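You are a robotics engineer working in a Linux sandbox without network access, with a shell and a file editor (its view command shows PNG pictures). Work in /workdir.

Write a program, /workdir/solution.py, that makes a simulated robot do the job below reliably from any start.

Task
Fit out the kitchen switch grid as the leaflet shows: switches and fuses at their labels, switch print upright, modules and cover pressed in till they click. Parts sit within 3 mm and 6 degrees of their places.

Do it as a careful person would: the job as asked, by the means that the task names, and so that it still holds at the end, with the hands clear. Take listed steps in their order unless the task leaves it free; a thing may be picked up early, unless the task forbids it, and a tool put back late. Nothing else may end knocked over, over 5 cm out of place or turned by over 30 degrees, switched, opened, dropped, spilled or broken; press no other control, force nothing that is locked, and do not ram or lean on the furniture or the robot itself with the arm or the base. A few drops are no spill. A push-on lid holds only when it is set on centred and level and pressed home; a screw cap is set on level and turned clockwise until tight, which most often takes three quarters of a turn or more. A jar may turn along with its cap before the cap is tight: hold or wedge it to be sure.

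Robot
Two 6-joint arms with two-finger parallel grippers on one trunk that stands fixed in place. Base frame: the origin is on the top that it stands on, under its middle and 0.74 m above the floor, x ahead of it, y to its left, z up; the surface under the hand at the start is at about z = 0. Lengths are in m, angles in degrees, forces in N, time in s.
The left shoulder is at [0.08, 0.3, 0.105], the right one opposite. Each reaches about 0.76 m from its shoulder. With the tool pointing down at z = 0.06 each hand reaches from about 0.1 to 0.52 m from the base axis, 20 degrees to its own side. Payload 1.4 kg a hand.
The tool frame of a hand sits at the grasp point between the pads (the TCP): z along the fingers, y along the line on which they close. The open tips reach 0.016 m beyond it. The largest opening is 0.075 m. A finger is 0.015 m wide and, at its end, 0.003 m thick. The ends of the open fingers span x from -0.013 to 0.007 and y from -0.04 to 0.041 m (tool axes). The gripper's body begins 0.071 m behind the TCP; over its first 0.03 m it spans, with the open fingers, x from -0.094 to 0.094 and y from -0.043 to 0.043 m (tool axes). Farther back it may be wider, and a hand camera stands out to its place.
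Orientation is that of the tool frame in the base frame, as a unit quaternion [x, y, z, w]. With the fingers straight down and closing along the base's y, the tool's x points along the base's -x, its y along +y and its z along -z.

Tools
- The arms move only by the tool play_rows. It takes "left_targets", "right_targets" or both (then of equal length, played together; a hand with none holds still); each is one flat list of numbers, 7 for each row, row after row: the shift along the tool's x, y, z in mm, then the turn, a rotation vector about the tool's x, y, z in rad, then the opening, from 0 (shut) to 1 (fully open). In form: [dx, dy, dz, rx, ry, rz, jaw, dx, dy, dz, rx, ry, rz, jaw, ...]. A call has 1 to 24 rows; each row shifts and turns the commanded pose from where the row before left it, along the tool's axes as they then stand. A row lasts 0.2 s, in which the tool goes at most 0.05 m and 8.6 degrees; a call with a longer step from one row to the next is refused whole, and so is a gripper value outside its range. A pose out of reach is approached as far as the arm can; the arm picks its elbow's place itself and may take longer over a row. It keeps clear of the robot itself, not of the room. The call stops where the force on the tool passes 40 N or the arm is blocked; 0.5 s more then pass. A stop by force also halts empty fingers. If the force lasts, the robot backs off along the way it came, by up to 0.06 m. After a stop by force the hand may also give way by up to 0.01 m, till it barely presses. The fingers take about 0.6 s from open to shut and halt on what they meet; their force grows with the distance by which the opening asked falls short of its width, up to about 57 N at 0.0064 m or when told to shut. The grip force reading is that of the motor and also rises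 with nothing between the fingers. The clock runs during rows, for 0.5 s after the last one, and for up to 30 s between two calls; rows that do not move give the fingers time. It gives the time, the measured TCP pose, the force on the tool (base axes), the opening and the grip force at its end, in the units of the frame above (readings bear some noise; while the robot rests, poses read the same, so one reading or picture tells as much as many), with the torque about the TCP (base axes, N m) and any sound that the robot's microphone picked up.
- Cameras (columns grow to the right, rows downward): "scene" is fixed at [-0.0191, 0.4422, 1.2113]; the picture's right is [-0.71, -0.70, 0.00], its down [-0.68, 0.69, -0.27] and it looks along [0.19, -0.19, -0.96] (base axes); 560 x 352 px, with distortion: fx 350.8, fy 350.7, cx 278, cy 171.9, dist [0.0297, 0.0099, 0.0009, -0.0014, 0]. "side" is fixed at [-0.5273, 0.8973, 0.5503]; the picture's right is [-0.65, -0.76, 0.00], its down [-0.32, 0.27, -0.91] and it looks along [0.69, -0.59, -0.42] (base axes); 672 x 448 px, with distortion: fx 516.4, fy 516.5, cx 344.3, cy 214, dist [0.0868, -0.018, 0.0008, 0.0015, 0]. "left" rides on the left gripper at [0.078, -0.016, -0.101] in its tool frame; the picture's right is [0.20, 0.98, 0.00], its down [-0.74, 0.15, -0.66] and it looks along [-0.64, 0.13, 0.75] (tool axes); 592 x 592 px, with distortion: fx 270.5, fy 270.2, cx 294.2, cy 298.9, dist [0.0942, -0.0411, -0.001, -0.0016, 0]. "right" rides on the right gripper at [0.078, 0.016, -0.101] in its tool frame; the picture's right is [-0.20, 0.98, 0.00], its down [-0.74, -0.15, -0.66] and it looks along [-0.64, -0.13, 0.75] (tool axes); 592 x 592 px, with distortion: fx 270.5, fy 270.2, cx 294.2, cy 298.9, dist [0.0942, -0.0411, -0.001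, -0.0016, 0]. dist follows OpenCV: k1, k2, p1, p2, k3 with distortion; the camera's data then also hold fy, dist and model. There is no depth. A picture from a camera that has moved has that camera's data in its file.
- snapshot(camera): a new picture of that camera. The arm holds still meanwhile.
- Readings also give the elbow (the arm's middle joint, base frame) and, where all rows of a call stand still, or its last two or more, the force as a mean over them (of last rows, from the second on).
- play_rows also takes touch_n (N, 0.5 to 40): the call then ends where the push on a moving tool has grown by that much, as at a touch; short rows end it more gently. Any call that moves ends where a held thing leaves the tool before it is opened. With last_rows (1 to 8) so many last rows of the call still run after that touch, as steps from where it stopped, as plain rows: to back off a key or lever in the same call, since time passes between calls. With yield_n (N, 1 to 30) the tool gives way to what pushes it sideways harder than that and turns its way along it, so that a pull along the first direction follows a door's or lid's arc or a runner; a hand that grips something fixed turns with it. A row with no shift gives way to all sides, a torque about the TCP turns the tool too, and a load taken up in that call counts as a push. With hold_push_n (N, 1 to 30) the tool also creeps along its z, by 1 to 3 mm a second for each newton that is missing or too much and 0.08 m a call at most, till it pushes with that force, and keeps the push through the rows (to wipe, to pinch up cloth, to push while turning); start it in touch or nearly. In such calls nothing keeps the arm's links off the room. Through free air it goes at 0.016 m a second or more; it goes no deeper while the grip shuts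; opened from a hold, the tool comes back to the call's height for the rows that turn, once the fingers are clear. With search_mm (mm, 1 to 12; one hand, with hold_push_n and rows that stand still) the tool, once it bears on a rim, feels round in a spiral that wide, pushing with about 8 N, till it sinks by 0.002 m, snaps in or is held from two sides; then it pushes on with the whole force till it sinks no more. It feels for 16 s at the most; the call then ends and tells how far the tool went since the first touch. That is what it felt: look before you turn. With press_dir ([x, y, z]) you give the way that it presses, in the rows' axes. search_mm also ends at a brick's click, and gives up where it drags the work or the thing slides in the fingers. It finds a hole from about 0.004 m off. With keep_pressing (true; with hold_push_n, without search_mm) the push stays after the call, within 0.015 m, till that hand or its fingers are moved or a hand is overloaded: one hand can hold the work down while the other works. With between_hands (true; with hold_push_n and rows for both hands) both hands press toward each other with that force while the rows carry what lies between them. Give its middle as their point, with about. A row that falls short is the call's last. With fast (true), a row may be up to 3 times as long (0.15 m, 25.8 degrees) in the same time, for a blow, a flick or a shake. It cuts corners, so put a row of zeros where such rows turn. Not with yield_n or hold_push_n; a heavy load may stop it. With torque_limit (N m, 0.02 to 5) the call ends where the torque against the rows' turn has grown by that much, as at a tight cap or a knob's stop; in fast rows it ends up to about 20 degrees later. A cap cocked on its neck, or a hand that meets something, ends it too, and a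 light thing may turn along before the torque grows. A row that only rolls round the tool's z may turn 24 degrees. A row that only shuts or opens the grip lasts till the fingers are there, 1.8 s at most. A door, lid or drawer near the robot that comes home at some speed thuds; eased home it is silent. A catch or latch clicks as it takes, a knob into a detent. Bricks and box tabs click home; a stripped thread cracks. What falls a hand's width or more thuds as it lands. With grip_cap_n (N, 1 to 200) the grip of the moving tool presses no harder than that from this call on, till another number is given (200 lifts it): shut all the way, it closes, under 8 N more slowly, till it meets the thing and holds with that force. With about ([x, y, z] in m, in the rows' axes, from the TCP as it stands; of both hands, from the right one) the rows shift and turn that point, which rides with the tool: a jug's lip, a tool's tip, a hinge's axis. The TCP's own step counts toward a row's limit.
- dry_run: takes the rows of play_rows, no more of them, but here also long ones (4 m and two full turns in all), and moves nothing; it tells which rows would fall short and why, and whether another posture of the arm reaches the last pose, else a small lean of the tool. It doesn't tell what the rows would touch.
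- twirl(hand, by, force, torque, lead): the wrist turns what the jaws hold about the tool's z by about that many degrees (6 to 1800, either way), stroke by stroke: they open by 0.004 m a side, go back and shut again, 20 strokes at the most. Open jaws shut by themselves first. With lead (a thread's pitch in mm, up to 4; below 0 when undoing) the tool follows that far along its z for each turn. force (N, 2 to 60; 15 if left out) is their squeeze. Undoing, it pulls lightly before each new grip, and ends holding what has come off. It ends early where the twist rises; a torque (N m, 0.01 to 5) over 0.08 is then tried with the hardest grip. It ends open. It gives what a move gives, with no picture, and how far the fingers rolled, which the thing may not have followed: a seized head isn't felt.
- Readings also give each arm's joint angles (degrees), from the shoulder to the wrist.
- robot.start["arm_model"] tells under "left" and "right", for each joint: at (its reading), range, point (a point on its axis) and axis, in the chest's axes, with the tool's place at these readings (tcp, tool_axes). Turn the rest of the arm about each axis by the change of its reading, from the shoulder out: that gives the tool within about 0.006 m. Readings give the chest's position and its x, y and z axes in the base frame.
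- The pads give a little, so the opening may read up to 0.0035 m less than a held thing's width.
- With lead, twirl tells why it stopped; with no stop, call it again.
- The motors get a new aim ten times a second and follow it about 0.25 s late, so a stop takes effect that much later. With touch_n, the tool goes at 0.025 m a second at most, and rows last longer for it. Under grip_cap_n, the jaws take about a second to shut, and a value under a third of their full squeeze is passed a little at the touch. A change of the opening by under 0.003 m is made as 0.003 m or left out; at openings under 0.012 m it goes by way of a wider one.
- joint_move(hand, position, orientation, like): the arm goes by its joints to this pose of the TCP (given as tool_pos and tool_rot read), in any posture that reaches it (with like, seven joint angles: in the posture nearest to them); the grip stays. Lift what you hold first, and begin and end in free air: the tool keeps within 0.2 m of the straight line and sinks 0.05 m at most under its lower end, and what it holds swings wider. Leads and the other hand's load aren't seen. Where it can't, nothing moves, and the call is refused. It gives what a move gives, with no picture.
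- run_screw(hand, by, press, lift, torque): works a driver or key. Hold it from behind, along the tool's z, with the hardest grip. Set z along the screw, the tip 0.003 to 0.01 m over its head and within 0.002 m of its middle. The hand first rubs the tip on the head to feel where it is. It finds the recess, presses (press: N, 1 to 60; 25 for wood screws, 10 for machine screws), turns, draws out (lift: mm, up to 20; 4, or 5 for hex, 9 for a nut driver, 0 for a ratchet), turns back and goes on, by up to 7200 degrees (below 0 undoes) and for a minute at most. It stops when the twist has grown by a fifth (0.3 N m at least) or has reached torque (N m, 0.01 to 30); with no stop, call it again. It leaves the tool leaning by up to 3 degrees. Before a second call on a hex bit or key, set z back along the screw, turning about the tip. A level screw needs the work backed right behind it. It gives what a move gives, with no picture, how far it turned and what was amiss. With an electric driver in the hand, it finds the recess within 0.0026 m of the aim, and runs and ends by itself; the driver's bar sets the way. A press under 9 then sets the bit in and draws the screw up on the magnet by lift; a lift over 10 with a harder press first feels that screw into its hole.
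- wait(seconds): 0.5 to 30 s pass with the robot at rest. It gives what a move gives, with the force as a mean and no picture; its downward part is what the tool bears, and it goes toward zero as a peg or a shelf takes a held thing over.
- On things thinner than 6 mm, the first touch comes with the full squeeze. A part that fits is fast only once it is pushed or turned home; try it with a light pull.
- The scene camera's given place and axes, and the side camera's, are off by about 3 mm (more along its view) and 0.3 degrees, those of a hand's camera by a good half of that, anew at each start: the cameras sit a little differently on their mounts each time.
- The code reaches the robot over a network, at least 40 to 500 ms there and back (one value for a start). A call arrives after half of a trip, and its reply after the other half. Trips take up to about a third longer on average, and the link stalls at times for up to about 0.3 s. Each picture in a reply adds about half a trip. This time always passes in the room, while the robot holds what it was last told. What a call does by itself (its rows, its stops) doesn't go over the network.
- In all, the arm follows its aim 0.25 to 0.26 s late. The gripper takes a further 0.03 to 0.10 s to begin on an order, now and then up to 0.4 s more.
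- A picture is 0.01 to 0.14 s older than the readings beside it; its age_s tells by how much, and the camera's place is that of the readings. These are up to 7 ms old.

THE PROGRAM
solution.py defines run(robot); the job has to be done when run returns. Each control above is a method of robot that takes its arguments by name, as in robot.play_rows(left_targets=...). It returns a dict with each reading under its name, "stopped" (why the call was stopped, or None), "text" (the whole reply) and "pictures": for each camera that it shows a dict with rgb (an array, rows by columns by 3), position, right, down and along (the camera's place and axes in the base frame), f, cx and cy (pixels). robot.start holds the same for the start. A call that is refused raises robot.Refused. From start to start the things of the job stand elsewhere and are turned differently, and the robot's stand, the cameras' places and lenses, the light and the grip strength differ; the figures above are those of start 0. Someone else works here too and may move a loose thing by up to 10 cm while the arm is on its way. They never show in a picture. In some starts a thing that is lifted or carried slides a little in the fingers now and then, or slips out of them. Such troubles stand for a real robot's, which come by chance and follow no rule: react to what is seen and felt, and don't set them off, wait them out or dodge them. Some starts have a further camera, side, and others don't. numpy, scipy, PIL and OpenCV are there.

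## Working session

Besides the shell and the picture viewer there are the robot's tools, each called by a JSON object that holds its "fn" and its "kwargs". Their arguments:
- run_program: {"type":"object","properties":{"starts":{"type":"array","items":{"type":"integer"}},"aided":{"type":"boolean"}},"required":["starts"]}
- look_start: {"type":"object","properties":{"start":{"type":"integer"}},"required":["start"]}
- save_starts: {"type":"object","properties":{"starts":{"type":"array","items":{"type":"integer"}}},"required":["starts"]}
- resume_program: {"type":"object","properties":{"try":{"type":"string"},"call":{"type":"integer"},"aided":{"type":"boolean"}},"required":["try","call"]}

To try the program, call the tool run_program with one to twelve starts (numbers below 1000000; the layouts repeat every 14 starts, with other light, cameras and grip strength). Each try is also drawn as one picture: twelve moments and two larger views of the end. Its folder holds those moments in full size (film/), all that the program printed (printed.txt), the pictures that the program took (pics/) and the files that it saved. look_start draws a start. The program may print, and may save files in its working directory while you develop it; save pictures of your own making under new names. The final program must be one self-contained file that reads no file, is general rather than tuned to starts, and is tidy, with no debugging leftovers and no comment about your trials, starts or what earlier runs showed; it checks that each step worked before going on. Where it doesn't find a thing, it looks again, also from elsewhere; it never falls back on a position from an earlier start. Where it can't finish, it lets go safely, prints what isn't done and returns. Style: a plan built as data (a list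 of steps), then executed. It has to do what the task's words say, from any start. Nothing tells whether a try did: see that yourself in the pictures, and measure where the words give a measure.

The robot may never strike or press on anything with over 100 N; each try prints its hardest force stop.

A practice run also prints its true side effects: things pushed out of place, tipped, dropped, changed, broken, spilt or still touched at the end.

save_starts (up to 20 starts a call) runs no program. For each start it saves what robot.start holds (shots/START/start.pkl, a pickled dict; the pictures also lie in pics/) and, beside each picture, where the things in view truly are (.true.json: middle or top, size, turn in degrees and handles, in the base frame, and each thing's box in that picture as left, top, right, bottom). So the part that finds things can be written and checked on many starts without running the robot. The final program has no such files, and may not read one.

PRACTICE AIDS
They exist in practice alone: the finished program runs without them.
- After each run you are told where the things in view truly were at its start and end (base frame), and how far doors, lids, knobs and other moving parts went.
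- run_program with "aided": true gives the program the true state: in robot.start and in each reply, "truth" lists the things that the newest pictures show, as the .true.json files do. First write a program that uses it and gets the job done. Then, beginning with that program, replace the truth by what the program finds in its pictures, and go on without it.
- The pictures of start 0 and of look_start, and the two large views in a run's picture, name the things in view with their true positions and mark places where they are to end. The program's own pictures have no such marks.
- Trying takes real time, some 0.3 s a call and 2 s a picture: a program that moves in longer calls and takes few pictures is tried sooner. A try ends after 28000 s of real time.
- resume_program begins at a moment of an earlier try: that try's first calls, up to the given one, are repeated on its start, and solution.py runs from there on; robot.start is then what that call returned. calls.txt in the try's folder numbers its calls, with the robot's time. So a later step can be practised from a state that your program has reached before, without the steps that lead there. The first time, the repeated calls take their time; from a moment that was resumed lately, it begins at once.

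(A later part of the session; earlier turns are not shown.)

```bash
cd /workdir; cat parts/30*.py parts/40*.py
```

```text
# ---------------------------------------------------------------- seeing

# Ranges of log brightness, red over green and green over blue, each relative to the bench's wood.
COLOURS = {
    "wood": ((-1.3, 0.5), (-0.06, 0.08), (-0.08, 0.14)),
    "red": ((-1.8, 0.4), (0.42, 2.0), (-0.35, 0.25)),
    "brown": ((-1.7, 0.1), (0.12, 0.38), (-0.15, 0.35)),
    "yellow": ((-1.4, 0.5), (-0.15, 0.25), (0.45, 2.5)),
    "green": ((-1.8, 0.3), (-1.3, -0.33), (-0.15, 0.6)),
    "blue": ((-1.8, 0.3), (-0.9, -0.18), (-1.3, -0.44)),
    "black": ((-3.0, -0.7), (-0.24, -0.03), (-0.38, -0.1)),
    "grey": ((-1.1, 0.05), (-0.24, -0.06), (-0.36, -0.14)),
    "white": ((-0.45, 1.2), (-0.24, -0.06), (-0.36, -0.13)),
    "light": ((-0.9, 1.2), (-0.24, -0.05), (-0.38, -0.12)),
    "plain": ((-3.0, 1.2), (-0.24, -0.05), (-0.38, -0.12)),
}
COLOUR_FADE = np.array([0.15, 0.04, 0.04], np.float32)

# score: the share of the edges that match; evidence: their amount, less a little for those that do not.
Fit = namedtuple("Fit", "T info score evidence")


def sample(image, uv):
    flat = uv.reshape(-1, 2).astype(np.float32)
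    padded = np.vstack([flat, np.zeros((-len(flat) % 1024, 2), np.float32)]).reshape(-1, 1024, 2)
    out = cv2.remap(image, padded, None, cv2.INTER_LINEAR, borderMode=cv2.BORDER_REPLICATE)
    return out.reshape((-1,) + image.shape[2:])[:len(flat)].reshape(uv.shape[:-1] + image.shape[2:])


def hidden(points, eye, solids, grow):
    """Which points have one of the solids, grown by so much, between them and the eye."""
    out = np.zeros(len(points), bool)
    for planes in solids:
        a = planes[:, :3] @ points.T + (planes[:, 3:] - grow)
        b = planes[:, :3] @ eye[:, None] + (planes[:, 3:] - grow)
        cut = a / np.where(a == b, 1, a - b)
        enter = np.where((a > 0) & (b <= 0), cut, 0).max(0)
        leave = np.where((a <= 0) & (b > 0), cut, 1).min(0)
        out |= (enter < leave) & ~((a > 0) & (b > 0)).any(0)
    return out


def edge_field(image, blur):
    """Per pixel, how clearly an edge runs there, as the cosine and sine of twice its normal's angle."""
    soft = cv2.GaussianBlur(image, (0, 0), blur)
    gain = blur / 8 / (4 + 0.05 * soft.mean(2, keepdims=True))
    gx, gy = cv2.Sobel(soft, -1, 1, 0) * gain, cv2.Sobel(soft, -1, 0, 1) * gain
    xx, xy, yy = (gx * gx).sum(2), (gx * gy).sum(2), (gy * gy).sum(2)
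    return np.stack([xx - yy, 2 * xy], -1) / (xx + yy + 0.5)[..., None]


def edge_code(along):
    """What edge_field reads on an edge that runs this way."""
    x, y = along[..., 0], along[..., 1]
    return np.stack([y * y - x * x, -2 * x * y], -1) / (x * x + y * y + 1e-12)[..., None]


def camera_pose(picture):
    axes = np.array([picture["right"], picture["down"], picture["along"]]).T
    return pose(Rotation.from_matrix(axes).as_matrix(), picture["position"])


class View:
    """A picture, the camera's pose T and the solids (in the camera's frame) that stand in its way."""

    def __init__(self, picture, T=None, blockers=()):
        self.rgb = np.asarray(picture["rgb"])
        self.focal = np.array([picture["f"], picture.get("fy", picture["f"])])
        self.centre = np.array([picture["cx"], picture["cy"]])
        self.dist = picture.get("dist", (0,) * 5)
        self.T = camera_pose(picture) if T is None else T
        self.blockers = list(blockers)
        self.fields = {}

    @cached_property
    def image(self):
        return cv2.GaussianBlur(self.rgb.astype(np.float32), (0, 0), 0.6)

    @cached_property
    def wood(self):
        points = move(inv(self.T), lattice(np.linspace(0.03, 0.5, 40), np.linspace(-0.8, 0.8, 120)))
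        points = points[self.sees(points)]
        points = points[np.argsort(np.linalg.norm(points, axis=1))[:1500]]
        tones = self.tones(sample(self.image, self.pixels(points)), 0) if len(points) else np.zeros((0, 3))
        tones = tones[(tones[:, 2] > 0.2) & (tones[:, 2] < 0.6) & (tones[:, 1] < 0.36)]
        if len(tones) < 10:
            return np.array([4.8, 0.19, 0.33], np.float32)
        return np.r_[np.percentile(tones[:, 0], 65), np.median(tones[:, 1:], 0)].astype(np.float32)

    def tones(self, rgb, reference=None):
        log = np.log(rgb + 8)
        tones = np.stack([log.mean(-1), log[..., 0] - log[..., 1], log[..., 1] - log[..., 2]], -1)
        return tones - (self.wood if reference is None else reference)

    def likeness(self, rgb, colour):
        low, high = np.array(COLOURS[colour], np.float32).T
        tones = self.tones(rgb)
        if high[2] < 0:
            high = high - np.clip(tones[..., :1], 0, 0.3) * np.float32((0, 0, 0.35))    # glare bleaches the wood
        return np.exp(-0.5 * (((tones - np.clip(tones, low, high)) / COLOUR_FADE) ** 2).sum(-1))

    def field(self, colour, blur):
        """The blurred likeness to a colour or, for None, the edge field."""
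        if (colour, blur) not in self.fields:
            self.fields[colour, blur] = (edge_field(self.image, blur) if colour is None else
                                         cv2.GaussianBlur(self.likeness(self.image, colour), (0, 0), blur))
        return self.fields[colour, blur]

    def pixels(self, points):
        x, y = (np.clip(points[..., k] / np.maximum(points[..., 2], 1e-3), -1.4, 1.4) for k in (0, 1))
        k1, k2, p1, p2, k3 = self.dist
        r2 = x * x + y * y
        g = 1 + r2 * (k1 + r2 * (k2 + r2 * k3))
        return np.stack([x * g + 2 * p1 * x * y + p2 * (r2 + 2 * x * x),
                         y * g + p1 * (r2 + 2 * y * y) + 2 * p2 * x * y], -1) * self.focal + self.centre

    def sees(self, points):
        uv = self.pixels(points)
        seen = (points[:, 2] > 0.02) & (uv > 3).all(1) & (uv < np.array(self.rgb.shape[1::-1]) - 4).all(1)
        seen[seen] = ~hidden(points[seen], np.zeros(3), self.blockers, 0.3 * MM)
        return seen

    def shown(self, shape, T):
        """The numbers of the edge pieces that show when the shape stands at T in the camera's frame."""
        index = np.flatnonzero(self.sees(move(T, shape.points)) & (shape.weights > 0))
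        return index[~hidden(shape.points[index], inv(T)[:3, 3], shape.solids, -0.15 * MM)]

    def tones_at(self, points):
        return self.tones(sample(self.image, self.pixels(points)))

    def outline(self, shape, T, grow=0):
        """The pixels that the shape covers at T, with so many more or fewer all round."""
        inside = np.zeros(self.rgb.shape[:2], np.uint8)
        for corners in shape.corners:
            hull = cv2.convexHull((self.pixels(move(T, corners)) * 8).round().astype(np.int32))
            cv2.fillConvexPoly(inside, hull, 1, shift=3)
        return (cv2.dilate if grow > 0 else cv2.erode)(inside, np.ones((2 * abs(grow) + 1,) * 2))

    def stands_out(self, shape, T, colour):
        """How much more of the colour shows within the shape's outline than round it."""
        like = self.field(colour, 0.5)
        rim = self.outline(shape, T, 4) - self.outline(shape, T, 1)
        return cv2.mean(like, self.outline(shape, T, -1))[0] - cv2.mean(like, rim)[0]

    def drift(self, earlier, mask, reach=20):
        """By how many pixels the edges under a mask have moved since an earlier view."""
        pattern = (earlier.field(None, 1) * mask[..., None])[reach:-reach, reach:-reach]
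        score = cv2.resize(cv2.matchTemplate(self.field(None, 1), pattern, cv2.TM_CCORR), None, fx=5, fy=5,
                           interpolation=cv2.INTER_CUBIC)
        return np.linalg.norm(np.array(cv2.minMaxLoc(score)[3]) - len(score) // 2) / 5

    def edges_near(self, uv, along, reach):
        """Normals of the given edge pieces, and offsets and strengths of the picture's edges along them."""
        normal = along[:, ::-1] * (-1, 1) / (np.linalg.norm(along, axis=1, keepdims=True) + 1e-9)
        offsets = np.arange(-reach - 1, reach + 1.01, 0.5)
        spots = (uv[:, None, None] + offsets[:, None, None] * normal[:, None, None]
                 + np.linspace(-0.4, 0.4, 5)[:, None] * along[:, None, None])
        profile = sample(self.image, spots).mean(2)
        slope = np.linalg.norm(profile[:, 2:] - profile[:, :-2], axis=2) / np.sqrt(3)
        before, here, after = slope[:, :-2], slope[:, 1:-1], slope[:, 2:]
        strength = np.maximum(here - 0.8, 0) / (1.5 + 0.03 * profile[:, 2:-2].mean(2))
        strength *= (here > before) & (here >= after)
        offsets = offsets[2:-2] + 0.25 * (before - after) / np.minimum(before - 2 * here + after, -1e-6)
        best = np.argsort(-strength, axis=1)[:, :4]
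        strength = np.take_along_axis(strength, best, 1)
        return normal, np.where(strength > 0, np.take_along_axis(offsets, best, 1), 0), strength / (1 + strength)

    def refine(self, shape, T, prior, cov, stages=((4, 1.5), (2.5, 0.8), (2, 0.5))):
        """Fits the shape's edges to the picture from T on, given a prior pose and its covariance."""
        stiffness = np.linalg.inv(cov)
        for reach, sigma in stages:
            index = self.shown(shape, T)
            if len(index) < 12:
                return Fit(prior, np.zeros((6, 6)), 0.0, 0.0)
            points, steps = shape.points[index], shape.steps[index]
            uv = self.pixels(move(T, points))
            along = self.pixels(move(T, points + steps / 2)) - self.pixels(move(T, points - steps / 2))
            normal, offsets, strength = self.edges_near(uv, along, reach)
            weights = shape.weights[index] * np.minimum(1, np.linalg.norm(along, axis=1) / 5)
            J = np.stack([((self.pixels(move(T @ twist(d), points)) - uv) * normal).sum(1) / 1e-5
                          for d in np.eye(6) * 1e-5], 1)
            x, gone = np.zeros(6), untwist(inv(prior) @ T)
            for _ in range(6):
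                share = strength * np.exp(-0.5 * ((offsets - (J @ x)[:, None]) / sigma) ** 2)
                share *= (weights / (4 * sigma ** 2) / (share.sum(1) + 0.15))[:, None]
                info = J.T @ (J * share.sum(1)[:, None])
                x = np.linalg.solve(info + stiffness, J.T @ (share * offsets).sum(1) - stiffness @ gone)
            T = T @ twist(x)
        matched = (strength * np.exp(-0.5 * ((offsets - (J @ x)[:, None]) / 0.7) ** 2)).max(1)
        return Fit(T, info, matched @ weights / (weights.sum() + 1e-9), (matched - 0.15) @ weights)

    def search(self, shape, T, cov, paint=(), blurs=(3, 2, 1.5, 1, 1), tries=400):
        """Random search, coarse to fine, for the pose near T at which edges and paint match best."""
        index = self.shown(shape, T)
        if len(index) < 12:
            return T
        index = index[np.linspace(0, len(index) - 1, min(200, len(index))).astype(int)]
        points, steps, weights = shape.points[index], shape.steps[index], shape.weights[index]
        paint = [(colour, spots[self.sees(move(T, spots))]) for colour, spots in paint]
        random, mean = np.random.default_rng(0), np.zeros(6)
        for k, blur in enumerate(blurs):
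            x = random.multivariate_normal(mean, cov, tries * (1 if k else 3), method="eigh")
            x[0] = mean
            R = (T[:3, :3] @ Rotation.from_rotvec(x[:, 3:]).as_matrix()).transpose(0, 2, 1)
            origin = move(T, x[:, :3])[:, None]
            uv = self.pixels(points @ R + origin)
            code = edge_code(self.pixels((points + steps) @ R + origin) - uv)
            score = (sample(self.field(None, blur), uv) * code).sum(-1) @ weights / weights.sum()
            for colour, spots in paint:
                if len(spots):
                    score += sample(self.field(colour, blur), self.pixels(spots @ R + origin)).mean(1) / 3
            order = np.argsort(-score)
            mean, cov = x[order[:10]].mean(0), 0.25 * cov + 0.8 * np.cov(x[order[:tries // 20]].T)
        return T @ twist(mean)

    def track(self, shape, T, cov, paint=(), **search):
        """The better of two fits: one from T itself and one from where a search leads."""
        starts = (T, self.search(shape, T, cov, paint, **search))
        return max((self.refine(shape, start, T, cov) for start in starts), key=lambda fit: fit.score)

    def plan(self, middle, half, step):
        """The picture laid flat on the level plane through a point (rows along y), and where it is seen."""
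        xs, ys = (np.arange(-round(h / step), round(h / step) + 1) * step for h in np.broadcast_to(half, 2))
        points = move(inv(self.T), lattice(xs, ys) + middle)
        flat = sample(self.image, self.pixels(points)).reshape(len(ys), len(xs), 3)
        return flat, self.sees(points).reshape(flat.shape[:2])


# ---------------------------------------------------------------- the things and how to find them

# pose: the tool's, in the thing's frame; cost: of fitting the thing so; askew: by how much the jaws must turn it.
Grip = namedtuple("Grip", "pose width lean cost askew", defaults=(0,))
DOWN, FLIP, OVER = turn(y=np.pi), turn(z=np.pi), turn(x=np.pi)
UP = np.array([0, 0, 1])
TIP = 0.016                                          # of the fingers, beyond the TCP
NEVER = np.inf


def block_grips(end, tips, widths, offset, fit=lambda angle, lean: NEVER):
    """Grips on one end of a module or carrier. A positive lean lowers the camera; the fingers' sloping edge
    is on the other side, so the offset moves them away from there."""
    for angle, lean in itertools.product((0, 180, 90, 270), (0, 10, -10, 20, -20, 30, -30, 40, -40, 50, -50, 60, 80)):
        depth = tips + 6 * abs(np.sin(lean * DEG))
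        tip = shift(offset * np.clip(1 - lean / 20, -1, 1.4) * MM, 0, -depth * MM)
        G = end @ turn(z=angle * DEG) @ DOWN @ tip @ turn(y=-lean * DEG) @ shift(z=-TIP)
        yield Grip(G, widths[angle % 180 > 0] * MM, lean, fit(angle, lean))


def loose_grips(tips):
    """Grips at a slant and off the middle, for a thing in a tight spot."""
    for angle, askew, lean, x in itertools.product((0, 90, 180, 270), (0, 20, -20, 40, -40), (0, -10, -20, -30, -40), (0, -7)):
        tip = shift(x * MM, 0, -(tips + 6 * abs(np.sin(lean * DEG))) * MM)
        G = turn(z=(angle + askew) * DEG) @ DOWN @ tip @ turn(y=-lean * DEG) @ shift(z=-TIP)
        yield Grip(G, 42 * MM, lean, NEVER, abs(askew) + 1)


def plate_grips():
    """Grips on the bar between a plate's windows and, only for bringing it nearer, on its rim."""
    bars = [(x, 0, 0, 32.4, abs(x) / 10) for x in (0, -15, 15)]
    bars += [(0, 62 * side, 0, 21, NEVER) for side in (-1, 1)]
    bars += [(90 * side, y, 90, 24, NEVER) for side in (-1, 1) for y in (-ROW, ROW)]
    for (x, y, across, width, cost), angle, lean in itertools.product(bars, (0, 180), (0, 10, -10, 20, -20, 30, -30)):
        tip = shift(x * MM, y * MM, 3 * abs(np.sin(lean * DEG)) * MM)
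        G = tip @ turn(z=(across + angle) * DEG) @ DOWN @ turn(y=-lean * DEG) @ shift(z=-TIP)
        yield Grip(G, width * MM, lean, cost + abs(lean) / 10 if lean > -30 else NEVER)


def module_fit(angle, lean):
    return abs(lean) / 10 if angle % 180 == 0 and -10 <= lean <= 30 else NEVER


def carrier_fit(angle, lean):
    return abs(lean) / 10 if angle % 180 == 0 and -20 <= lean <= 30 else NEVER


MODULE_GRIPS = [*block_grips(np.eye(4), FLANGE + 3, (34.4, 23.4), 3.5, module_fit), *loose_grips(FLANGE + 3),
                *block_grips(OVER, -14, (38.2, 20.8), 3.5)]
CARRIER_GRIPS = [*block_grips(np.eye(4), STEM + 1.5, (31, 16), 2, carrier_fit), *block_grips(OVER, -16, (27.8, 9.8), 0)]


def rocker(xs, ys):
    points = lattice(xs, ys, 37.15)
    return (points + np.outer(points[:, 1], (0, 0, 0.116))) * MM


def plate_face(z):
    return lattice(np.linspace(-90, 90, 13), (-62, 0, 62), z) * MM


def resting(shape, R):
    """The shape turned by R, lying on the bench with its middle over the origin."""
    return shift(*-move(R, shape.middle)[:2], -shape.lowest(R)) @ R


def tumbles(side, end, *over):
    """A thing's turns when it lies on a side, on an end or more or less upside down."""
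    turns = [turn(y=side * DEG), turn(y=-side * DEG), turn(x=end * DEG), turn(x=-end * DEG)]
    return turns + [R @ turn(x=angle * DEG) for angle in over for R in (np.eye(4), FLIP)[:1 + (angle < 180)]]


def stands(W):
    return W[2, 2] > 0.8


# supports: the heights at which its foot stands; face: points on its top; sure: the least score of a sure fit;
# sway: the tilt from which it safely drops back onto its foot or end.
Form = namedtuple("Form", "shape supports face sure grips tumbles sway", defaults=((), (), 0))
SWITCH = Form(draw_switch(), (0,), rocker(np.linspace(-7, 7, 6), np.linspace(-11, 11, 10)), 0.25,
              MODULE_GRIPS, tumbles(84, 78, 118, 173.4), 14)
HOLDER = Form(draw_holder(), (0,), lattice((-9, 9), np.linspace(-15, 15, 12), HEAD) * MM, 0.42,
              MODULE_GRIPS, tumbles(84, 78, 117, 180), 14)
CARRIER = Form(draw_carrier(), (8, 0), lattice(np.linspace(-6, 6, 9), np.linspace(-13, 13, 18), CAP) * MM, 0.2,
               CARRIER_GRIPS, tumbles(81, 85, 180), 7)
FRAME = Form(draw_plate(100, 71, 4), (RAILS, 0), plate_face(4), 0.3, list(plate_grips()))
COVER = Form(draw_plate(104, 74, 5), (RAILS, 0), plate_face(5), 0.3, list(plate_grips()))
GRID = Form(draw_grid(), (GRID_TOP,), None, 0.3)
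POCKET = lattice((-2, 0, 2), np.linspace(-9, 9, 7), HEAD) * MM

Thing = namedtuple("Thing", "name form colour rating", defaults=(None,))
Find = namedtuple("Find", "W score colour")
BENCH = np.array([(-0.05, -0.9), (0.53, 0.9)])


def hue(thing):
    return "plain" if thing.colour in ("black", "grey", "white") else thing.colour


def rod(a, b, thickness):
    """A convex solid round the line from a to b."""
    ball = np.array([p for p in itertools.product((-1, 0, 1), repeat=3) if np.abs(p).sum() == 2]) * 0.85 * thickness
    return np.unique(ConvexHull(np.vstack([a + ball, b + ball])).equations.round(6), axis=0)


def spots(view, thing):
    """Places on the bench where a patch of the thing's colour and size shows, each with a score."""
    size = thing.form.shape.radius
    step, z = size / 8, thing.form.supports[0] * MM + thing.form.shape.top * 0.75
    centre = np.r_[BENCH.mean(0), z]
    flat, seen = view.plan(centre, np.ptp(BENCH, axis=0) / 2 + size, step)
    like = view.likeness(flat, thing.colour) * seen
    core = cv2.GaussianBlur(like, (0, 0), 3.2) / (cv2.GaussianBlur(np.float32(seen), (0, 0), 3.2) + 0.15)
    surround = [np.roll(core, (round(13 * np.sin(a)), round(13 * np.cos(a))), (0, 1)) for a in np.arange(12) * np.pi / 6]
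    score = core - 1.5 * np.sort(surround, 0)[:9].mean(0)
    rows, columns = np.nonzero((score == cv2.dilate(score, np.ones((9, 9)))) & (score > 0.15))
    places = centre + np.c_[columns - score.shape[1] // 2, rows - score.shape[0] // 2, 0 * rows] * step
    found = [(s, p) for s, p in zip(score[rows, columns], places) if (p[:2] > BENCH[0]).all() and (p[:2] < BENCH[1]).all()]
    return sorted(found, key=lambda spot: -spot[0])


def prints(view, text, centre, half, step=0.7 * MM):
    """Poses on the level plane through a point at which a rating's print shows, each with a score, best first."""
    flat, seen = view.plan(centre, half, step)
    ink = cv2.morphologyEx(np.log(flat[..., 2] + 25), cv2.MORPH_TOPHAT, np.ones((5, 5))) * seen
    yaws, size, scores = np.arange(36) * 10 * DEG, 18, []
    for yaw in yaws:
        pattern = np.zeros((4 * (2 * size + 1),) * 2, np.uint8)
        strokes = [(move(turn(z=yaw), stroke)[:, :2] / step * 4 + 4 * size + 1.5).round().astype(np.int32)
                   for stroke in draw_rating(text)]
        cv2.polylines(pattern, strokes, False, 255, 7)
        pattern = cv2.GaussianBlur(cv2.resize(np.float32(pattern), None, fx=0.25, fy=0.25, interpolation=cv2.INTER_AREA), (0, 0), 0.7)
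        scores.append(cv2.matchTemplate(ink, pattern, cv2.TM_CCOEFF_NORMED))
    score = np.max(scores, 0) * (cv2.blur(ink, (21, 21)) > 0.02)[size:-size, size:-size]
    rows, columns = np.nonzero((score == cv2.dilate(score, np.ones((25, 25)))) & (score > 0.3))
    found = [(score[row, column], shift(*centre + np.array([column - score.shape[1] // 2, row - score.shape[0] // 2, 0]) * step)
              @ turn(z=yaws[np.argmax([each[row, column] for each in scores])])) for row, column in zip(rows, columns)]
    return sorted(found, key=lambda find: -find[0])


def stencil(view, shape, W, centre, step, half):
    """What a plan of the view holds if the shape stands at W: its outline against a rim round it, and its edges."""
    eye = view.T[:3, 3]

    def flatten(points):
        rays = move(W, points) - eye
        return (eye + rays * (centre[2] - eye[2]) / rays[:, 2:] - centre)[:, :2] / step + half

    inside = np.zeros((2 * half + 1,) * 2, np.uint8)
    for corners in shape.corners:
        cv2.fillConvexPoly(inside, cv2.convexHull((flatten(corners) * 8).round().astype(np.int32)), 1, shift=3)
    rim = cv2.dilate(inside, np.ones((7, 7))) - inside
    out = np.zeros(inside.shape + (3,), np.float32)
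    out[..., 0] = inside / max(inside.sum(), 1) - rim / max(rim.sum(), 1)
    index = np.flatnonzero(~hidden(shape.points, move(inv(W), eye), shape.solids, -0.15 * MM))
    uv, weights = flatten(shape.points[index]), shape.weights[index]
    code = edge_code(flatten(shape.points[index] + shape.steps[index]) - uv) * (weights / weights.sum())[:, None]
    column, row = np.clip(uv.round().astype(int), 0, 2 * half).T
    np.add.at(out[..., 1:], (row, column), code)
    return out


def match(view, thing, place, rests, keep, turns=18):
    """Rough poses of the thing near a place, best first: so many for each of the ways in which it may rest."""
    shape = thing.form.shape
    size = shape.radius
    step, eye = size / 22, view.T[:3, 3]
    slant = min(np.linalg.norm((eye - place)[:2]) / (eye - place)[2], 3)
    half, margin = round((size + slant * shape.top) / step) + 5, round(0.75 * size / step)
    flat, seen = view.plan(place, (half + margin) * step, step)
    evidence = np.dstack([view.likeness(flat, hue(thing)) - 0.4, edge_field(flat, 1.1)]) * seen[..., None]
    finds = []
    for rest in rests:
        tried = []
        for yaw in np.arange(turns) * np.pi / turns:
            W = shift(*place[:2]) @ turn(z=yaw - np.pi) @ rest
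            pattern = stencil(view, shape, W, place, step, half)
            _, score, _, (u, v) = cv2.minMaxLoc(cv2.matchTemplate(evidence, pattern, cv2.TM_CCORR))
            colour = (evidence[v:v + 2 * half + 1, u:u + 2 * half + 1, 0] * pattern[..., 0]).sum()
            tried.append(Find(shift((u - margin) * step, (v - margin) * step) @ W, score, colour))
        finds += sorted(tried, key=lambda find: -find.score)[:keep]
    return sorted(finds, key=lambda find: -find.score)
```

```bash
cd /workdir; cat parts/50*.py parts/60*.py
```

```text
# ---------------------------------------------------------------- an arm

AXES = np.array([(0, 0, 1), (0, 1, 0), (0, 1, 0), (0, 1, 0), (1, 0, 0), (0, 0, 1)], float)
SQUARE = np.array([0, 0, 90, 90, 90, 0]) * DEG    # readings with upper arm upright, forearm level, tool down
STIFFNESS = np.array([80, 80, 80, 10, 10, 10.0])  # of the joints, N m a radian
FRICTION = np.array([0.25, 0.45, 0.45, 0.3, 0.3, 0.3]) * DEG
PLAY = np.array([0.15, 0, 0, 0, 0.05, 0.04]) * DEG  # of the joints that no weight holds to one side
WIDEST = 0.075
FINGERTIPS = np.array(ring(6, 40, 16)) * MM
GRIPPER_BALLS = np.array([(0, 0, -6, 23), (-36, 0, -50, 83), (86, 0, -82, 25)]) * MM    # as the robot guards itself
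GRIPPER_BODY = np.vstack([lattice((-78, -43, -8), np.linspace(-88, 88, 9), -62), lattice(-95, (-43, 0, 43), (-62, -100)),
                          lattice(-86, (-35, 0, 35), -150), lattice((60, 98), (-36, 0, 36), (-85, -125))]) * MM


def chain(axes, points, angles):
    """The motions of an arm's base and links when its joints are turned by these angles."""
    frames = [np.eye(4)]
    for axis, point, angle in zip(axes, points, angles):
        R = rot(axis * angle)
        frames.append(frames[-1] @ pose(R, point - R @ point))
    return frames


class Linkage:
    """An arm's geometry. Its angles q count from the square posture, about AXES."""

    def __init__(self, start, hand):
        model = start["arm_model"][hand]
        chest = pose(np.array(start["chest axes"]).T, start["chest position"])
        self.used = [k for k, axis in enumerate(model["axis"]) if any(axis)]
        axes = np.array(model["axis"])[self.used] @ chest[:3, :3].T
        axes /= np.linalg.norm(axes, axis=1, keepdims=True)
        points = move(chest, np.array(model["point"])[self.used])
        frames = chain(axes, points, SQUARE - np.array(model["at"])[self.used] * DEG)
        self.points = np.array([move(T, p) for T, p in zip(frames, points)])
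        self.signs = np.sign([T[:3, :3] @ a @ b for T, a, b in zip(frames, axes, AXES)])
        self.home = pose(np.diag([-1, 1, -1]), move(frames[-1] @ chest, model["tcp"]))
        self.low, self.high = np.sort(self.signs * (np.array(model["range"])[self.used].T * DEG - SQUARE), axis=0)
        self.base = self.points[0] * (1, 1, 0)
        self.wrist = np.array([self.points[5, 0], self.base[1], self.points[4, 2]])

    def angles(self, readings):
        return self.signs * (np.array(readings)[self.used] * DEG - SQUARE)

    def frames(self, q):
        return chain(AXES, self.points, q)

    def forward(self, q):
        return self.frames(q)[-1] @ self.home

    def screws(self, q):
        """The twist of the tool, about the base frame's origin, for a turn of each joint."""
        return np.array([adjoint(T) @ np.r_[skew(p) @ a, a] for T, p, a in zip(self.frames(q), self.points, AXES)]).T

    def torques(self, q, point, force):
        return np.r_[force, skew(point) @ force] @ self.screws(q)

    def weight(self, q):
        """Roughly what gravity loads each joint with."""
        frames, p = self.frames(q), self.points
        masses = ((0, p[0]), (1.2, (p[1] + p[2]) / 2), (1.0, (p[2] + p[3]) / 2), (0.45, p[4]), (0.4, p[5]),
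                  (0.7, move(self.home, (0.005, 0, -0.1))))
        loads = np.array([9.81 * m * np.r_[0, 0, -1, -y, x, 0]
                          for m, (x, y, _) in ((m, move(T, at)) for T, (m, at) in zip(frames[1:], masses))])
        return (np.cumsum(loads[::-1], 0)[::-1] * self.screws(q).T).sum(1)

    def inverse(self, T):
        """The angles, elbow up, for a pose of the tool; None beyond its reach."""
        motion = T @ inv(self.home)
        x, y, z = move(motion, self.wrist) - self.base
        yaw = np.arctan2(y, x)
        R = rot((0, 0, -yaw)) @ motion[:3, :3]
        pitch, side, roll = np.arctan2(R[0, 2], R[2, 2]), -np.arcsin(R[1, 2]), np.arctan2(R[1, 0], R[1, 1])
        shoulder, elbow, knuckle, wrist = ((p - self.base) @ (1, 0, 1j) for p in (*self.points[1:4], self.wrist))
        upper, fore = elbow - shoulder, knuckle - elbow
        span = np.hypot(x, y) + 1j * z - (wrist - knuckle) * np.exp(-1j * pitch) - shoulder
        cosine = (abs(span) ** 2 - abs(upper) ** 2 - abs(fore) ** 2) / (2 * abs(upper * fore))
        if abs(cosine) > 0.985:
            return None
        bend = np.arccos(cosine) - np.angle(upper / fore)
        lift = np.angle((upper + fore * np.exp(-1j * bend)) / span)
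        return np.array([yaw, lift, bend, pitch - lift - bend, side, roll])

    def rods(self, q):
        """The arm as rods: both ends and a radius each."""
        frames = self.frames(q)
        shoulder, elbow, knuckle = (move(frames[k], self.points[k]) for k in (1, 2, 3))
        tool = frames[-1] @ self.home
        return [(self.base, shoulder, 0.045), (shoulder, elbow, 0.04), (elbow, knuckle, 0.04),
                (knuckle, move(tool, (-0.044, 0, -0.1)), 0.05)]


class Arm:
    """Moves an arm whose soft joints trail their aim and truly stand somewhat off their readings."""

    def __init__(self, robot, hand):
        self.robot, self.hand = robot, hand
        self.links = Linkage(robot.start, hand)
        self.errors = np.zeros(24)    # six each: joints' offsets, their sag for each N m, the base's and the tool's pose
        self.lag = np.array([-FRICTION, FRICTION])
        self.jaw, self.clicks = 1.0, 0
        self.adrift, self.busy, self.calibrated = True, True, False
        self.outline = FINGERTIPS     # with the corners of what it holds, in the tool's frame
        self.parked = np.array([0.25 * np.sign(self.links.base[1]), -0.25, 0.1, -0.9, 0, 0])
        self.q = self.links.angles(robot.start[hand + "_joint angles"])
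        self.read(robot.start)
        self.barred = []              # readings that the robot would not take
        self.aim, self.goal, self.slack = self.motors, self.q, np.zeros(6)
        self.camera_as_read = inv(self.links.forward(self.motors)) @ camera_pose(robot.start["pictures"][hand])
        self.camera = self.camera_as_read

    def read(self, reply):
        """Takes the readings in; the tool's position refines the joint angles, which are rounded coarsely."""
        q = self.links.angles(reply[self.hand + "_joint angles"])
        place, screws = self.links.forward(q)[:3, 3], self.links.screws(q)
        J = screws[:3] - skew(place) @ screws[3:]
        self.take_up(q + J.T @ np.linalg.solve(J @ J.T + 0.01 * np.eye(3), reply[self.hand + "_tool_pos"] - place))
        self.opening = reply[self.hand + "_opening"]
        self.force = np.array(reply[self.hand + "_contact_force"])

    def take_up(self, motors):
        self.motors, self.q = motors, np.clip(self.q, motors - PLAY, motors + PLAY)

    def error_terms(self, q):
        """The twist of the tool, about the base frame's origin, that each of the errors makes."""
        screws = self.links.screws(q)
        return np.hstack([screws, screws * self.links.weight(q), adjoint(shift(*self.links.base)), adjoint(self.tool(q))])

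    def faults(self, q):
        """What the errors add to the joints' angles, before the arm and after it."""
        offsets, sag, base, tool = self.errors.reshape(4, 6)
        foot = shift(*self.links.base)
        return offsets + sag * self.links.weight(q), foot @ twist(base) @ inv(foot), twist(tool)

    def tool(self, q=None):
        """Where the tool truly is at these readings."""
        q = self.q if q is None else q
        angles, before, after = self.faults(q)
        return before @ self.links.forward(q + angles) @ after

    def solve(self, T):
        """The readings at which the tool truly is at T; None beyond its reach."""
        _, before, after = self.faults(self.q)
        q = self.links.inverse(inv(before) @ T @ inv(after))
        return None if q is None else q - self.faults(q - self.errors[:6])[0]

    def snap(self):
        picture = self.robot.snapshot(camera=self.hand)["pictures"][self.hand]
        q = self.links.inverse(camera_pose(picture) @ inv(self.camera_as_read))
        self.take_up(self.motors if q is None else q)
        view = View(picture, self.tool() @ self.camera, draw_fingers(self.opening).placed(inv(self.camera)))
        view.q = self.q
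        return view

    def rows(self, path):
        poses = [self.links.forward(q) for q in path]
        return [np.r_[untwist(inv(a) @ b) / (MM, MM, MM, 1, 1, 1), self.jaw] for a, b in zip(poses, poses[1:])]

    def accepts(self, way, stops):
        """Whether the robot would go along a way and then to each of these readings."""
        way = way[::-1][::len(way) // (24 - len(stops)) + 1][::-1]
        rows = self.rows([self.aim] + way + stops)
        return "fall short" not in self.robot.dry_run(**{self.hand + "_targets": np.ravel(rows).tolist()})["text"]

    def play(self, aims, **options):
        """Sends the joints' aims as rows, as finely cut as rows must be."""
        rows, last = [], self.aim
        for aim in aims:
            distance, angle = apart(self.links.forward(last), self.links.forward(aim))
            count = int(max(distance / 0.035, angle / (6.5 * DEG), np.abs(aim - last).max() / (7 * DEG))) + 1
            rows += self.rows(np.linspace(last, aim, count + 1))
            last = aim
        for first in range(0, len(rows), 24):
            reply = self.robot.play_rows(**{self.hand + "_targets": np.ravel(rows[first:first + 24]).tolist()}, **options)
            self.read(reply)
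            self.clicks += any(sound in str(reply.get("heard")) for sound in ("snap", "click"))
            if reply["stopped"] or "out of reach" in reply["text"]:
                if not reply["stopped"]:
                    self.barred.append(last)
                self.aim, self.goal, self.slack, self.adrift = self.motors, self.q, np.zeros(6), True
                raise Trouble(reply["stopped"] or "the arm fell short")
        self.aim = last

    def follow(self, path, push=None):
        """Goes through these readings, leading each joint by its friction; push adds torques to each step."""
        aims = []
        for q, torque in zip(path, np.zeros(len(path)) if push is None else push):
            self.slack = np.clip(self.slack + 3 * (q - self.goal), *self.lag)
            self.goal = q
            aims.append(np.clip(q + self.slack + torque / STIFFNESS, self.links.low, self.links.high))
        self.play(aims)

    def take_stock(self):
        """After a move in free air: learns how far each joint trailed, and goes on from where it is."""
        trailed = np.clip(self.aim - self.q, -4 * FRICTION, 4 * FRICTION)
        self.lag += 0.6 * (trailed - self.lag) * (self.lag == self.slack)
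        self.lag = self.lag.mean(0) + np.outer((-0.5, 0.5), np.maximum(self.lag[1] - self.lag[0], FRICTION))
        self.goal, self.slack = self.q, trailed

    def line(self, T, step=0.012):
        """Readings along the straight way from the present goal to T."""
        start = self.tool(self.goal)
        distance, angle = apart(start, T)
        way = untwist(inv(start) @ T)
        path = [self.solve(start @ twist(way * s)) for s in np.linspace(0, 1, int(max(distance / step, angle / 0.1)) + 2)[1:]]
        if any(q is None for q in path):
            raise Trouble("the way leads out of reach")
        return path

    def glide(self, T, step=0.012):
        path = self.line(T, step)
        self.follow(path + path[-1:])
        self.take_stock()

    def settle(self, T, point, within):
        """Creeps up to T until the given point of the tool is level with its place to within so much."""
        for _ in range(7):
            miss = move(self.tool(), point) - move(T, point)
            if np.linalg.norm(miss * (1, 1, 0.5)) < within and apart(self.tool(), T)[1] < 0.7 * DEG:
                return
            self.follow(self.line(T))
            self.take_stock()

    def set_jaws(self, opening):
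        self.jaw = float(np.clip(opening / WIDEST, 0, 1))
        self.play([self.aim])

    def anchor(self):
        """Gives the robot an outright aim again, after a stop has left it unknown."""
        T = self.links.forward(self.goal)
        try:
            self.read(self.robot.joint_move(hand=self.hand, position=T[:3, 3].tolist(),
                                            orientation=Rotation.from_matrix(T[:3, :3]).as_quat().tolist()))
        except self.robot.Refused:
            return
        self.aim, self.slack, self.adrift = self.goal, np.zeros(6), False


# ---------------------------------------------------------------- knowing where things are

UNMODELLED = spread(0.5, 0.5, 0.5, 0.2, 0.2, 0.2)    # of the tool's pose, beyond the joints' errors
ARM_DOUBT = np.r_[np.array([1, 1, 1, 2.2, 2.2, 2.2, 0, 0.12, 0.2, 0.4, 0.4, 0]) * DEG,
                  np.diag(spread(8, 8, 4, 0.6, 0.6, 0)) ** 0.5, np.diag(spread(1.2, 1.2, 1.5, 0.25, 0.25, 0.25)) ** 0.5]
FIRST_DOUBT = np.diag(np.r_[ARM_DOUBT, ARM_DOUBT, 0.008, 0.008, 0.001, 0, 0, 3 * DEG] ** 2)
GOOD_FIT = 0.3
CRUISE = 0.085                                       # what a travelling hand and its load stay above
GRID_PAINT = [
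    ("black", np.array([((k - 2.5) * PITCH + dx, side * y, 0) for k in range(6) for dx in (-5, 5)
                        for side in (-1, 1) for y in (24, 34, 44)]) * MM),
    ("light", np.array([(side * x, y, 0) for side in (-1, 1) for x in (82, 96) for y in range(-60, 61, 15)]
                      + [(x, side * 62, 0) for side in (-1, 1) for x in range(-75, 76, 15)]) * MM),
    ("wood", np.array([(side * 112, y, -30) for side in (-1, 1) for y in range(-60, 61, 15)]
                      + [(x, side * 82, -30) for side in (-1, 1) for x in range(-75, 76, 15)]) * MM),
]


def paint_match(view, W):
    """How well the least well matched of the empty grid's colours shows, with the grid at W."""
    shares = []
    for colour, points in GRID_PAINT:
        seen = move(inv(view.T) @ W, points)
        seen = seen[view.sees(seen) & ~hidden(points, move(inv(W), view.T[:3, 3]), GRID.shape.solids, -0.5 * MM)]
        shares.append(view.likeness(sample(view.image, view.pixels(seen)), colour).sum() / (len(seen) + 8) if len(seen) else 0)
    return min(shares)


def gap(points, a, b):
    """Distances of the points from the line between a and b."""
    along = np.clip((points - a) @ (b - a) / ((b - a) @ (b - a)), 0, 1)
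    return np.linalg.norm(points - a - np.outer(along, b - a), axis=1)


class Bench:
    """The arms, the grid with what is fitted in it, and one filter for the arms' errors and the grid's pose."""

    def __init__(self, robot):
        self.robot = robot
        self.arms = [Arm(robot, hand) for hand in ("left", "right")]
        self.cov = FIRST_DOUBT.copy()
        self.grid, self.assembly, self.main = None, GRID.shape, None

    def other(self, arm):
        return self.arms[1 - self.arms.index(arm)]

    def scene(self, picture=None):
        """A view of the fixed camera, with the robot's own parts as blockers."""
        view = View(picture or self.robot.snapshot(camera="scene")["pictures"]["scene"])
        rods = [(np.zeros(3), np.array([0, 0, 0.05]), 0.05), (np.zeros(3), np.array([0, 0, 0.9]), 0.025)]
        for arm in self.arms:
            rods += arm.links.rods(arm.q) + [(*move(arm.tool(), [(-0.03, y, -0.07), (0.03, 0, -0.08)]), 0.05)
                                             for y in (-0.03, 0.03)]
            rods.append((arm.links.base + (-0.01, -0.08, 0), arm.links.base + (-0.01, 0.08, 0), 0.045))
        view.blockers = [rod(*r) @ view.T for r in rods]
        return view

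    def measure(self, arm, view, shape, W=None, doubt=0, good=GOOD_FIT, **search):
        """Fits a shape that is expected at W (None: the grid) and learns from it. Gives the pose as this
        arm sees it from here, or None."""
        own = slice(24 * self.arms.index(arm), 24 * self.arms.index(arm) + 24)
        H = np.zeros((6, len(self.cov)))
        if W is None:
            W, H[:, -6:] = self.grid, np.eye(6)
        H[:, own] = -adjoint(inv(W)) @ arm.error_terms(view.q)
        view.T = arm.tool(view.q) @ arm.camera
        expected = inv(view.T) @ W
        cov = H @ self.cov @ H.T + doubt + carried(UNMODELLED, inv(W) @ arm.tool(view.q))
        fit = view.track(shape, expected, cov, **search)
        if fit.score < good:
            return None
        gain = self.cov @ H.T @ np.linalg.inv(cov)
        change = gain @ untwist(inv(expected) @ fit.T)
        self.cov -= gain @ (cov - np.linalg.inv(fit.info + np.linalg.inv(cov))) @ gain.T
        self.cov[own, own] += np.diag((0.01 * ARM_DOUBT) ** 2)
        for each, errors in zip(self.arms, change[:-6].reshape(2, 24)):
            each.errors = each.errors + errors
        self.grid = self.grid @ twist(change[-6:])
        view.T = arm.tool(view.q) @ arm.camera
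        return view.T @ fit.T

    def clearance(self, arm, q):
        """Roughly how far the gripper stays from the rest of the robot, with the other arm parked."""
        balls, radii = move(arm.tool(q), GRIPPER_BALLS[:, :3]), GRIPPER_BALLS[:, 3]
        other, foot = self.other(arm), arm.links.base
        (_, shoulder, _), (_, elbow, _) = arm.links.rods(q)[:2]
        rods = [(foot + (0, 0, 0.05), shoulder, 0.032), (shoulder, elbow, 0.015), (np.zeros(3), np.array([0, 0, 0.9]), 0.064)]
        rods += [(each.links.base + (-0.01, -0.072, 0.013), each.links.base + (-0.01, 0.072, 0.013), 0.042) for each in self.arms]
        rods += other.links.rods(other.parked)[:3]
        return min((gap(balls, a, b) - radii - r).min() for a, b, r in rods)

    def allows(self, arm, q, spare=3 * DEG, clearance=-0.015):
        """Whether the arm can take these readings with its gripper clear of the bench, the grid and the robot."""
        if q is None or (q < arm.links.low + spare).any() or (q > arm.links.high - spare).any():
            return False
        if any(np.abs(q - barred).max() < 3 * DEG for barred in arm.barred):
            return False
        return self.room(move(arm.tool(q), GRIPPER_BODY), 0.022).min() > 0.005 and self.clearance(arm, q) > clearance

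    def room(self, points, cover):
        """How far the points are from the grid, and from the bench were it covered so high."""
        points, heights = move(inv(self.grid), points), points[:, 2]
        boxes = ((0.1, 0.07, 0), (0.08, 0.055, cover))
        return np.min([heights - cover] + [np.linalg.norm(np.maximum(np.c_[np.abs(points[:, :2]), points[:, 2]] - box, 0), axis=1)
                                           for box in boxes], 0)

    def raised(self, arm, q):
        """Readings near q at which the hand and its load are at travelling height."""
        high = np.r_[q[0], arm.links.inverse(shift(*arm.links.base + (0.34, 0, 0.15)) @ turn(y=-8 * DEG) @ DOWN)[1:4],
                     q[4] / 2, q[5]]
        for candidate in np.linspace(q, high, 15):
            x, _, z = move(arm.tool(candidate), np.vstack([arm.outline, GRIPPER_BODY])).T
            if z.min() > CRUISE - MM and (x - z / 2).max() < BENCH[1, 0] - 0.02:    # the leaflet leans at the back
                break
        return candidate

    def lifted(self, arm, q):
        """Readings on the way straight up from q, to travelling height or as far as the arm can."""
        T, path = arm.tool(q), [q]
        rise = CRUISE - move(T, arm.outline)[:, 2].min()
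        for z in np.linspace(0, rise, int(rise / 0.015) + 2)[1:] if rise > 0 else ():
            q = arm.solve(shift(z=z) @ T)
            if not self.allows(arm, q, DEG):
                break
            path.append(q)
        return path

    def route(self, arm, goal):
        """Up, over all that lies on the bench, round the robot's column and down to the given readings."""
        if self.other(arm).busy:
            self.park(self.other(arm))
        up, down = self.lifted(arm, arm.goal), self.lifted(arm, goal)[::-1]
        start, end = up[-1], down[0]
        ways = []
        for corner in ((start + end) / 2, np.r_[end[0], start[1:]], np.r_[start[0], end[1:]]):
            way = [self.raised(arm, q) for a, b in ((start, corner), (corner, end))
                   for q in np.linspace(a, b, int(np.abs(b - a).max() / (6 * DEG)) + 2)[1:]]
            ways.append((min(0.01, *(self.clearance(arm, q) for q in way)), way))
            if ways[-1][0] == 0.01:
                break
        return up[1:] + max(ways, key=lambda option: option[0])[1] + down

    def travel(self, arm, goal):
        if goal is None:
            raise Trouble("the way leads out of reach")
        path, arm.busy = self.route(arm, goal), True
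        arm.follow(path + [goal])
        if arm.adrift:
            arm.anchor()
        arm.take_stock()

    def park(self, arm):
        arm.busy, other = False, self.other(arm)
        busy, other.busy = other.busy, False
        self.travel(arm, arm.parked)
        arm.busy, other.busy = False, busy

    def viewpoint(self, arm, place, spin=0):
        """Readings at which the hand's camera has the place in view, with the hand spun by so many degrees."""
        x, y = place[:2] - arm.links.base[:2]
        reach, bearing = np.hypot(x, y), np.arctan2(y, x)
        near = move(shift(*place), ring(0.03, 0.03, 0) + [(0, 0, 0)])
        blockers, best = draw_fingers(WIDEST).solids, (np.inf, None)
        options = itertools.product(np.arange(-0.09, 0.4, 0.03), (0, 0.04, -0.04, 0.08, -0.08), (0, 12, 24, 36))
        for cost, back, aside, lean in sorted((20 * abs(b) + 30 * abs(a) + l / 20, b, a, l) for b, a, l in options):
            T = (shift(*arm.links.base) @ turn(z=bearing) @ shift(reach - back, aside, 0.125) @ turn(y=-lean * DEG)
                 @ turn(z=spin * DEG) @ DOWN)
            if cost < best[0] and T[0, 3] < 0.46 and self.allows(arm, arm.solve(T), clearance=0.015):
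                seen = move(inv(T @ arm.camera), near)
                blind = hidden(move(inv(T), near), arm.camera[:3, 3], blockers, 0)
                blind |= (np.abs(seen[:, :2]) > seen[:, 2:]).any(1)
                best = min(best, (cost + 3 * blind.sum(), arm.solve(T)), key=lambda option: option[0])
        return best

    def look(self, arm, place, spin=0):
        goal = self.viewpoint(arm, place, spin)[1]
        if goal is None:
            return None
        arm.jaw = 1.0
        self.travel(arm, goal)
        return arm.snap()

    def grid_hints(self, view):
        """Poses that the grid may have in this view, the likeliest first."""
        thing = Thing("grid", GRID, "plain")
        poses = [match(view, thing, place, [shift(z=GRID_TOP * MM)], 1, 24)[0].W for _, place in spots(view, thing)[:6]]
        T = inv(view.T)
        poses = [view.T @ view.search(GRID.shape, T @ W, spread(8, 8, 0.1, 0.1, 0.1, 5), GRID_PAINT, (1.5, 1, 1, 1))
                 for W in poses]
        return sorted(poses, key=lambda W: -paint_match(view, W))

    def calibrate(self, arm):
        """Looks at the grid from several sides, which tells the joints' errors; the fingers tell the camera's seat."""
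        if arm.calibrated:
            return
        seats, seen = [], 0
        for spin, aside in ((0, 0), (0, 0.06), (50, 0), (95, -0.02), (-50, 0), (-95, 0.02)):
            view = self.look(arm, move(self.grid, (aside, 0.02, 0)), spin)
            if view is None:
                continue
            fingers = draw_fingers(arm.opening)
            fingers.solids, view.blockers = [], []
            fit = view.track(fingers, inv(arm.camera_as_read), spread(3, 2, 3, 0.1, 0.1, 0.1), blurs=(4, 3, 2, 1.5, 1, 1))
            if fit.score > 0.4:
                seats.append(untwist(fit.T @ arm.camera_as_read))
            view.blockers = draw_fingers(arm.opening).placed(fit.T)
            if seats:
                arm.camera = arm.camera_as_read @ inv(twist(np.median(seats, 0)))
            wide = dict(paint=GRID_PAINT, blurs=(8, 6, 4, 3, 2, 1.5, 1, 1), tries=800) if seen < 3 else {}
            seen += self.measure(arm, view, self.assembly, **wide) is not None
        if seen < 2 or not seats:
            raise Trouble("the grid does not show clearly")
        arm.calibrated = True

    def find_grid(self):
        """Tries the places at which the fixed camera seems to show the grid, till a hand's camera confirms one."""
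        for W in self.grid_hints(self.scene(None if self.main else self.robot.start["pictures"]["scene"]))[:2]:
            self.grid, self.cov = W if np.sin(yaw_of(W)) < 0 else W @ FLIP, FIRST_DOUBT.copy()
            self.main = min(self.arms, key=lambda arm: np.linalg.norm(arm.links.base - W[:3, 3]))
            self.main.errors = np.zeros(24)
            with suppress(Trouble):
                return self.calibrate(self.main)
        for arm in self.arms if self.main else ():
            self.park(arm)
        raise Trouble("the grid is not to be seen")
```

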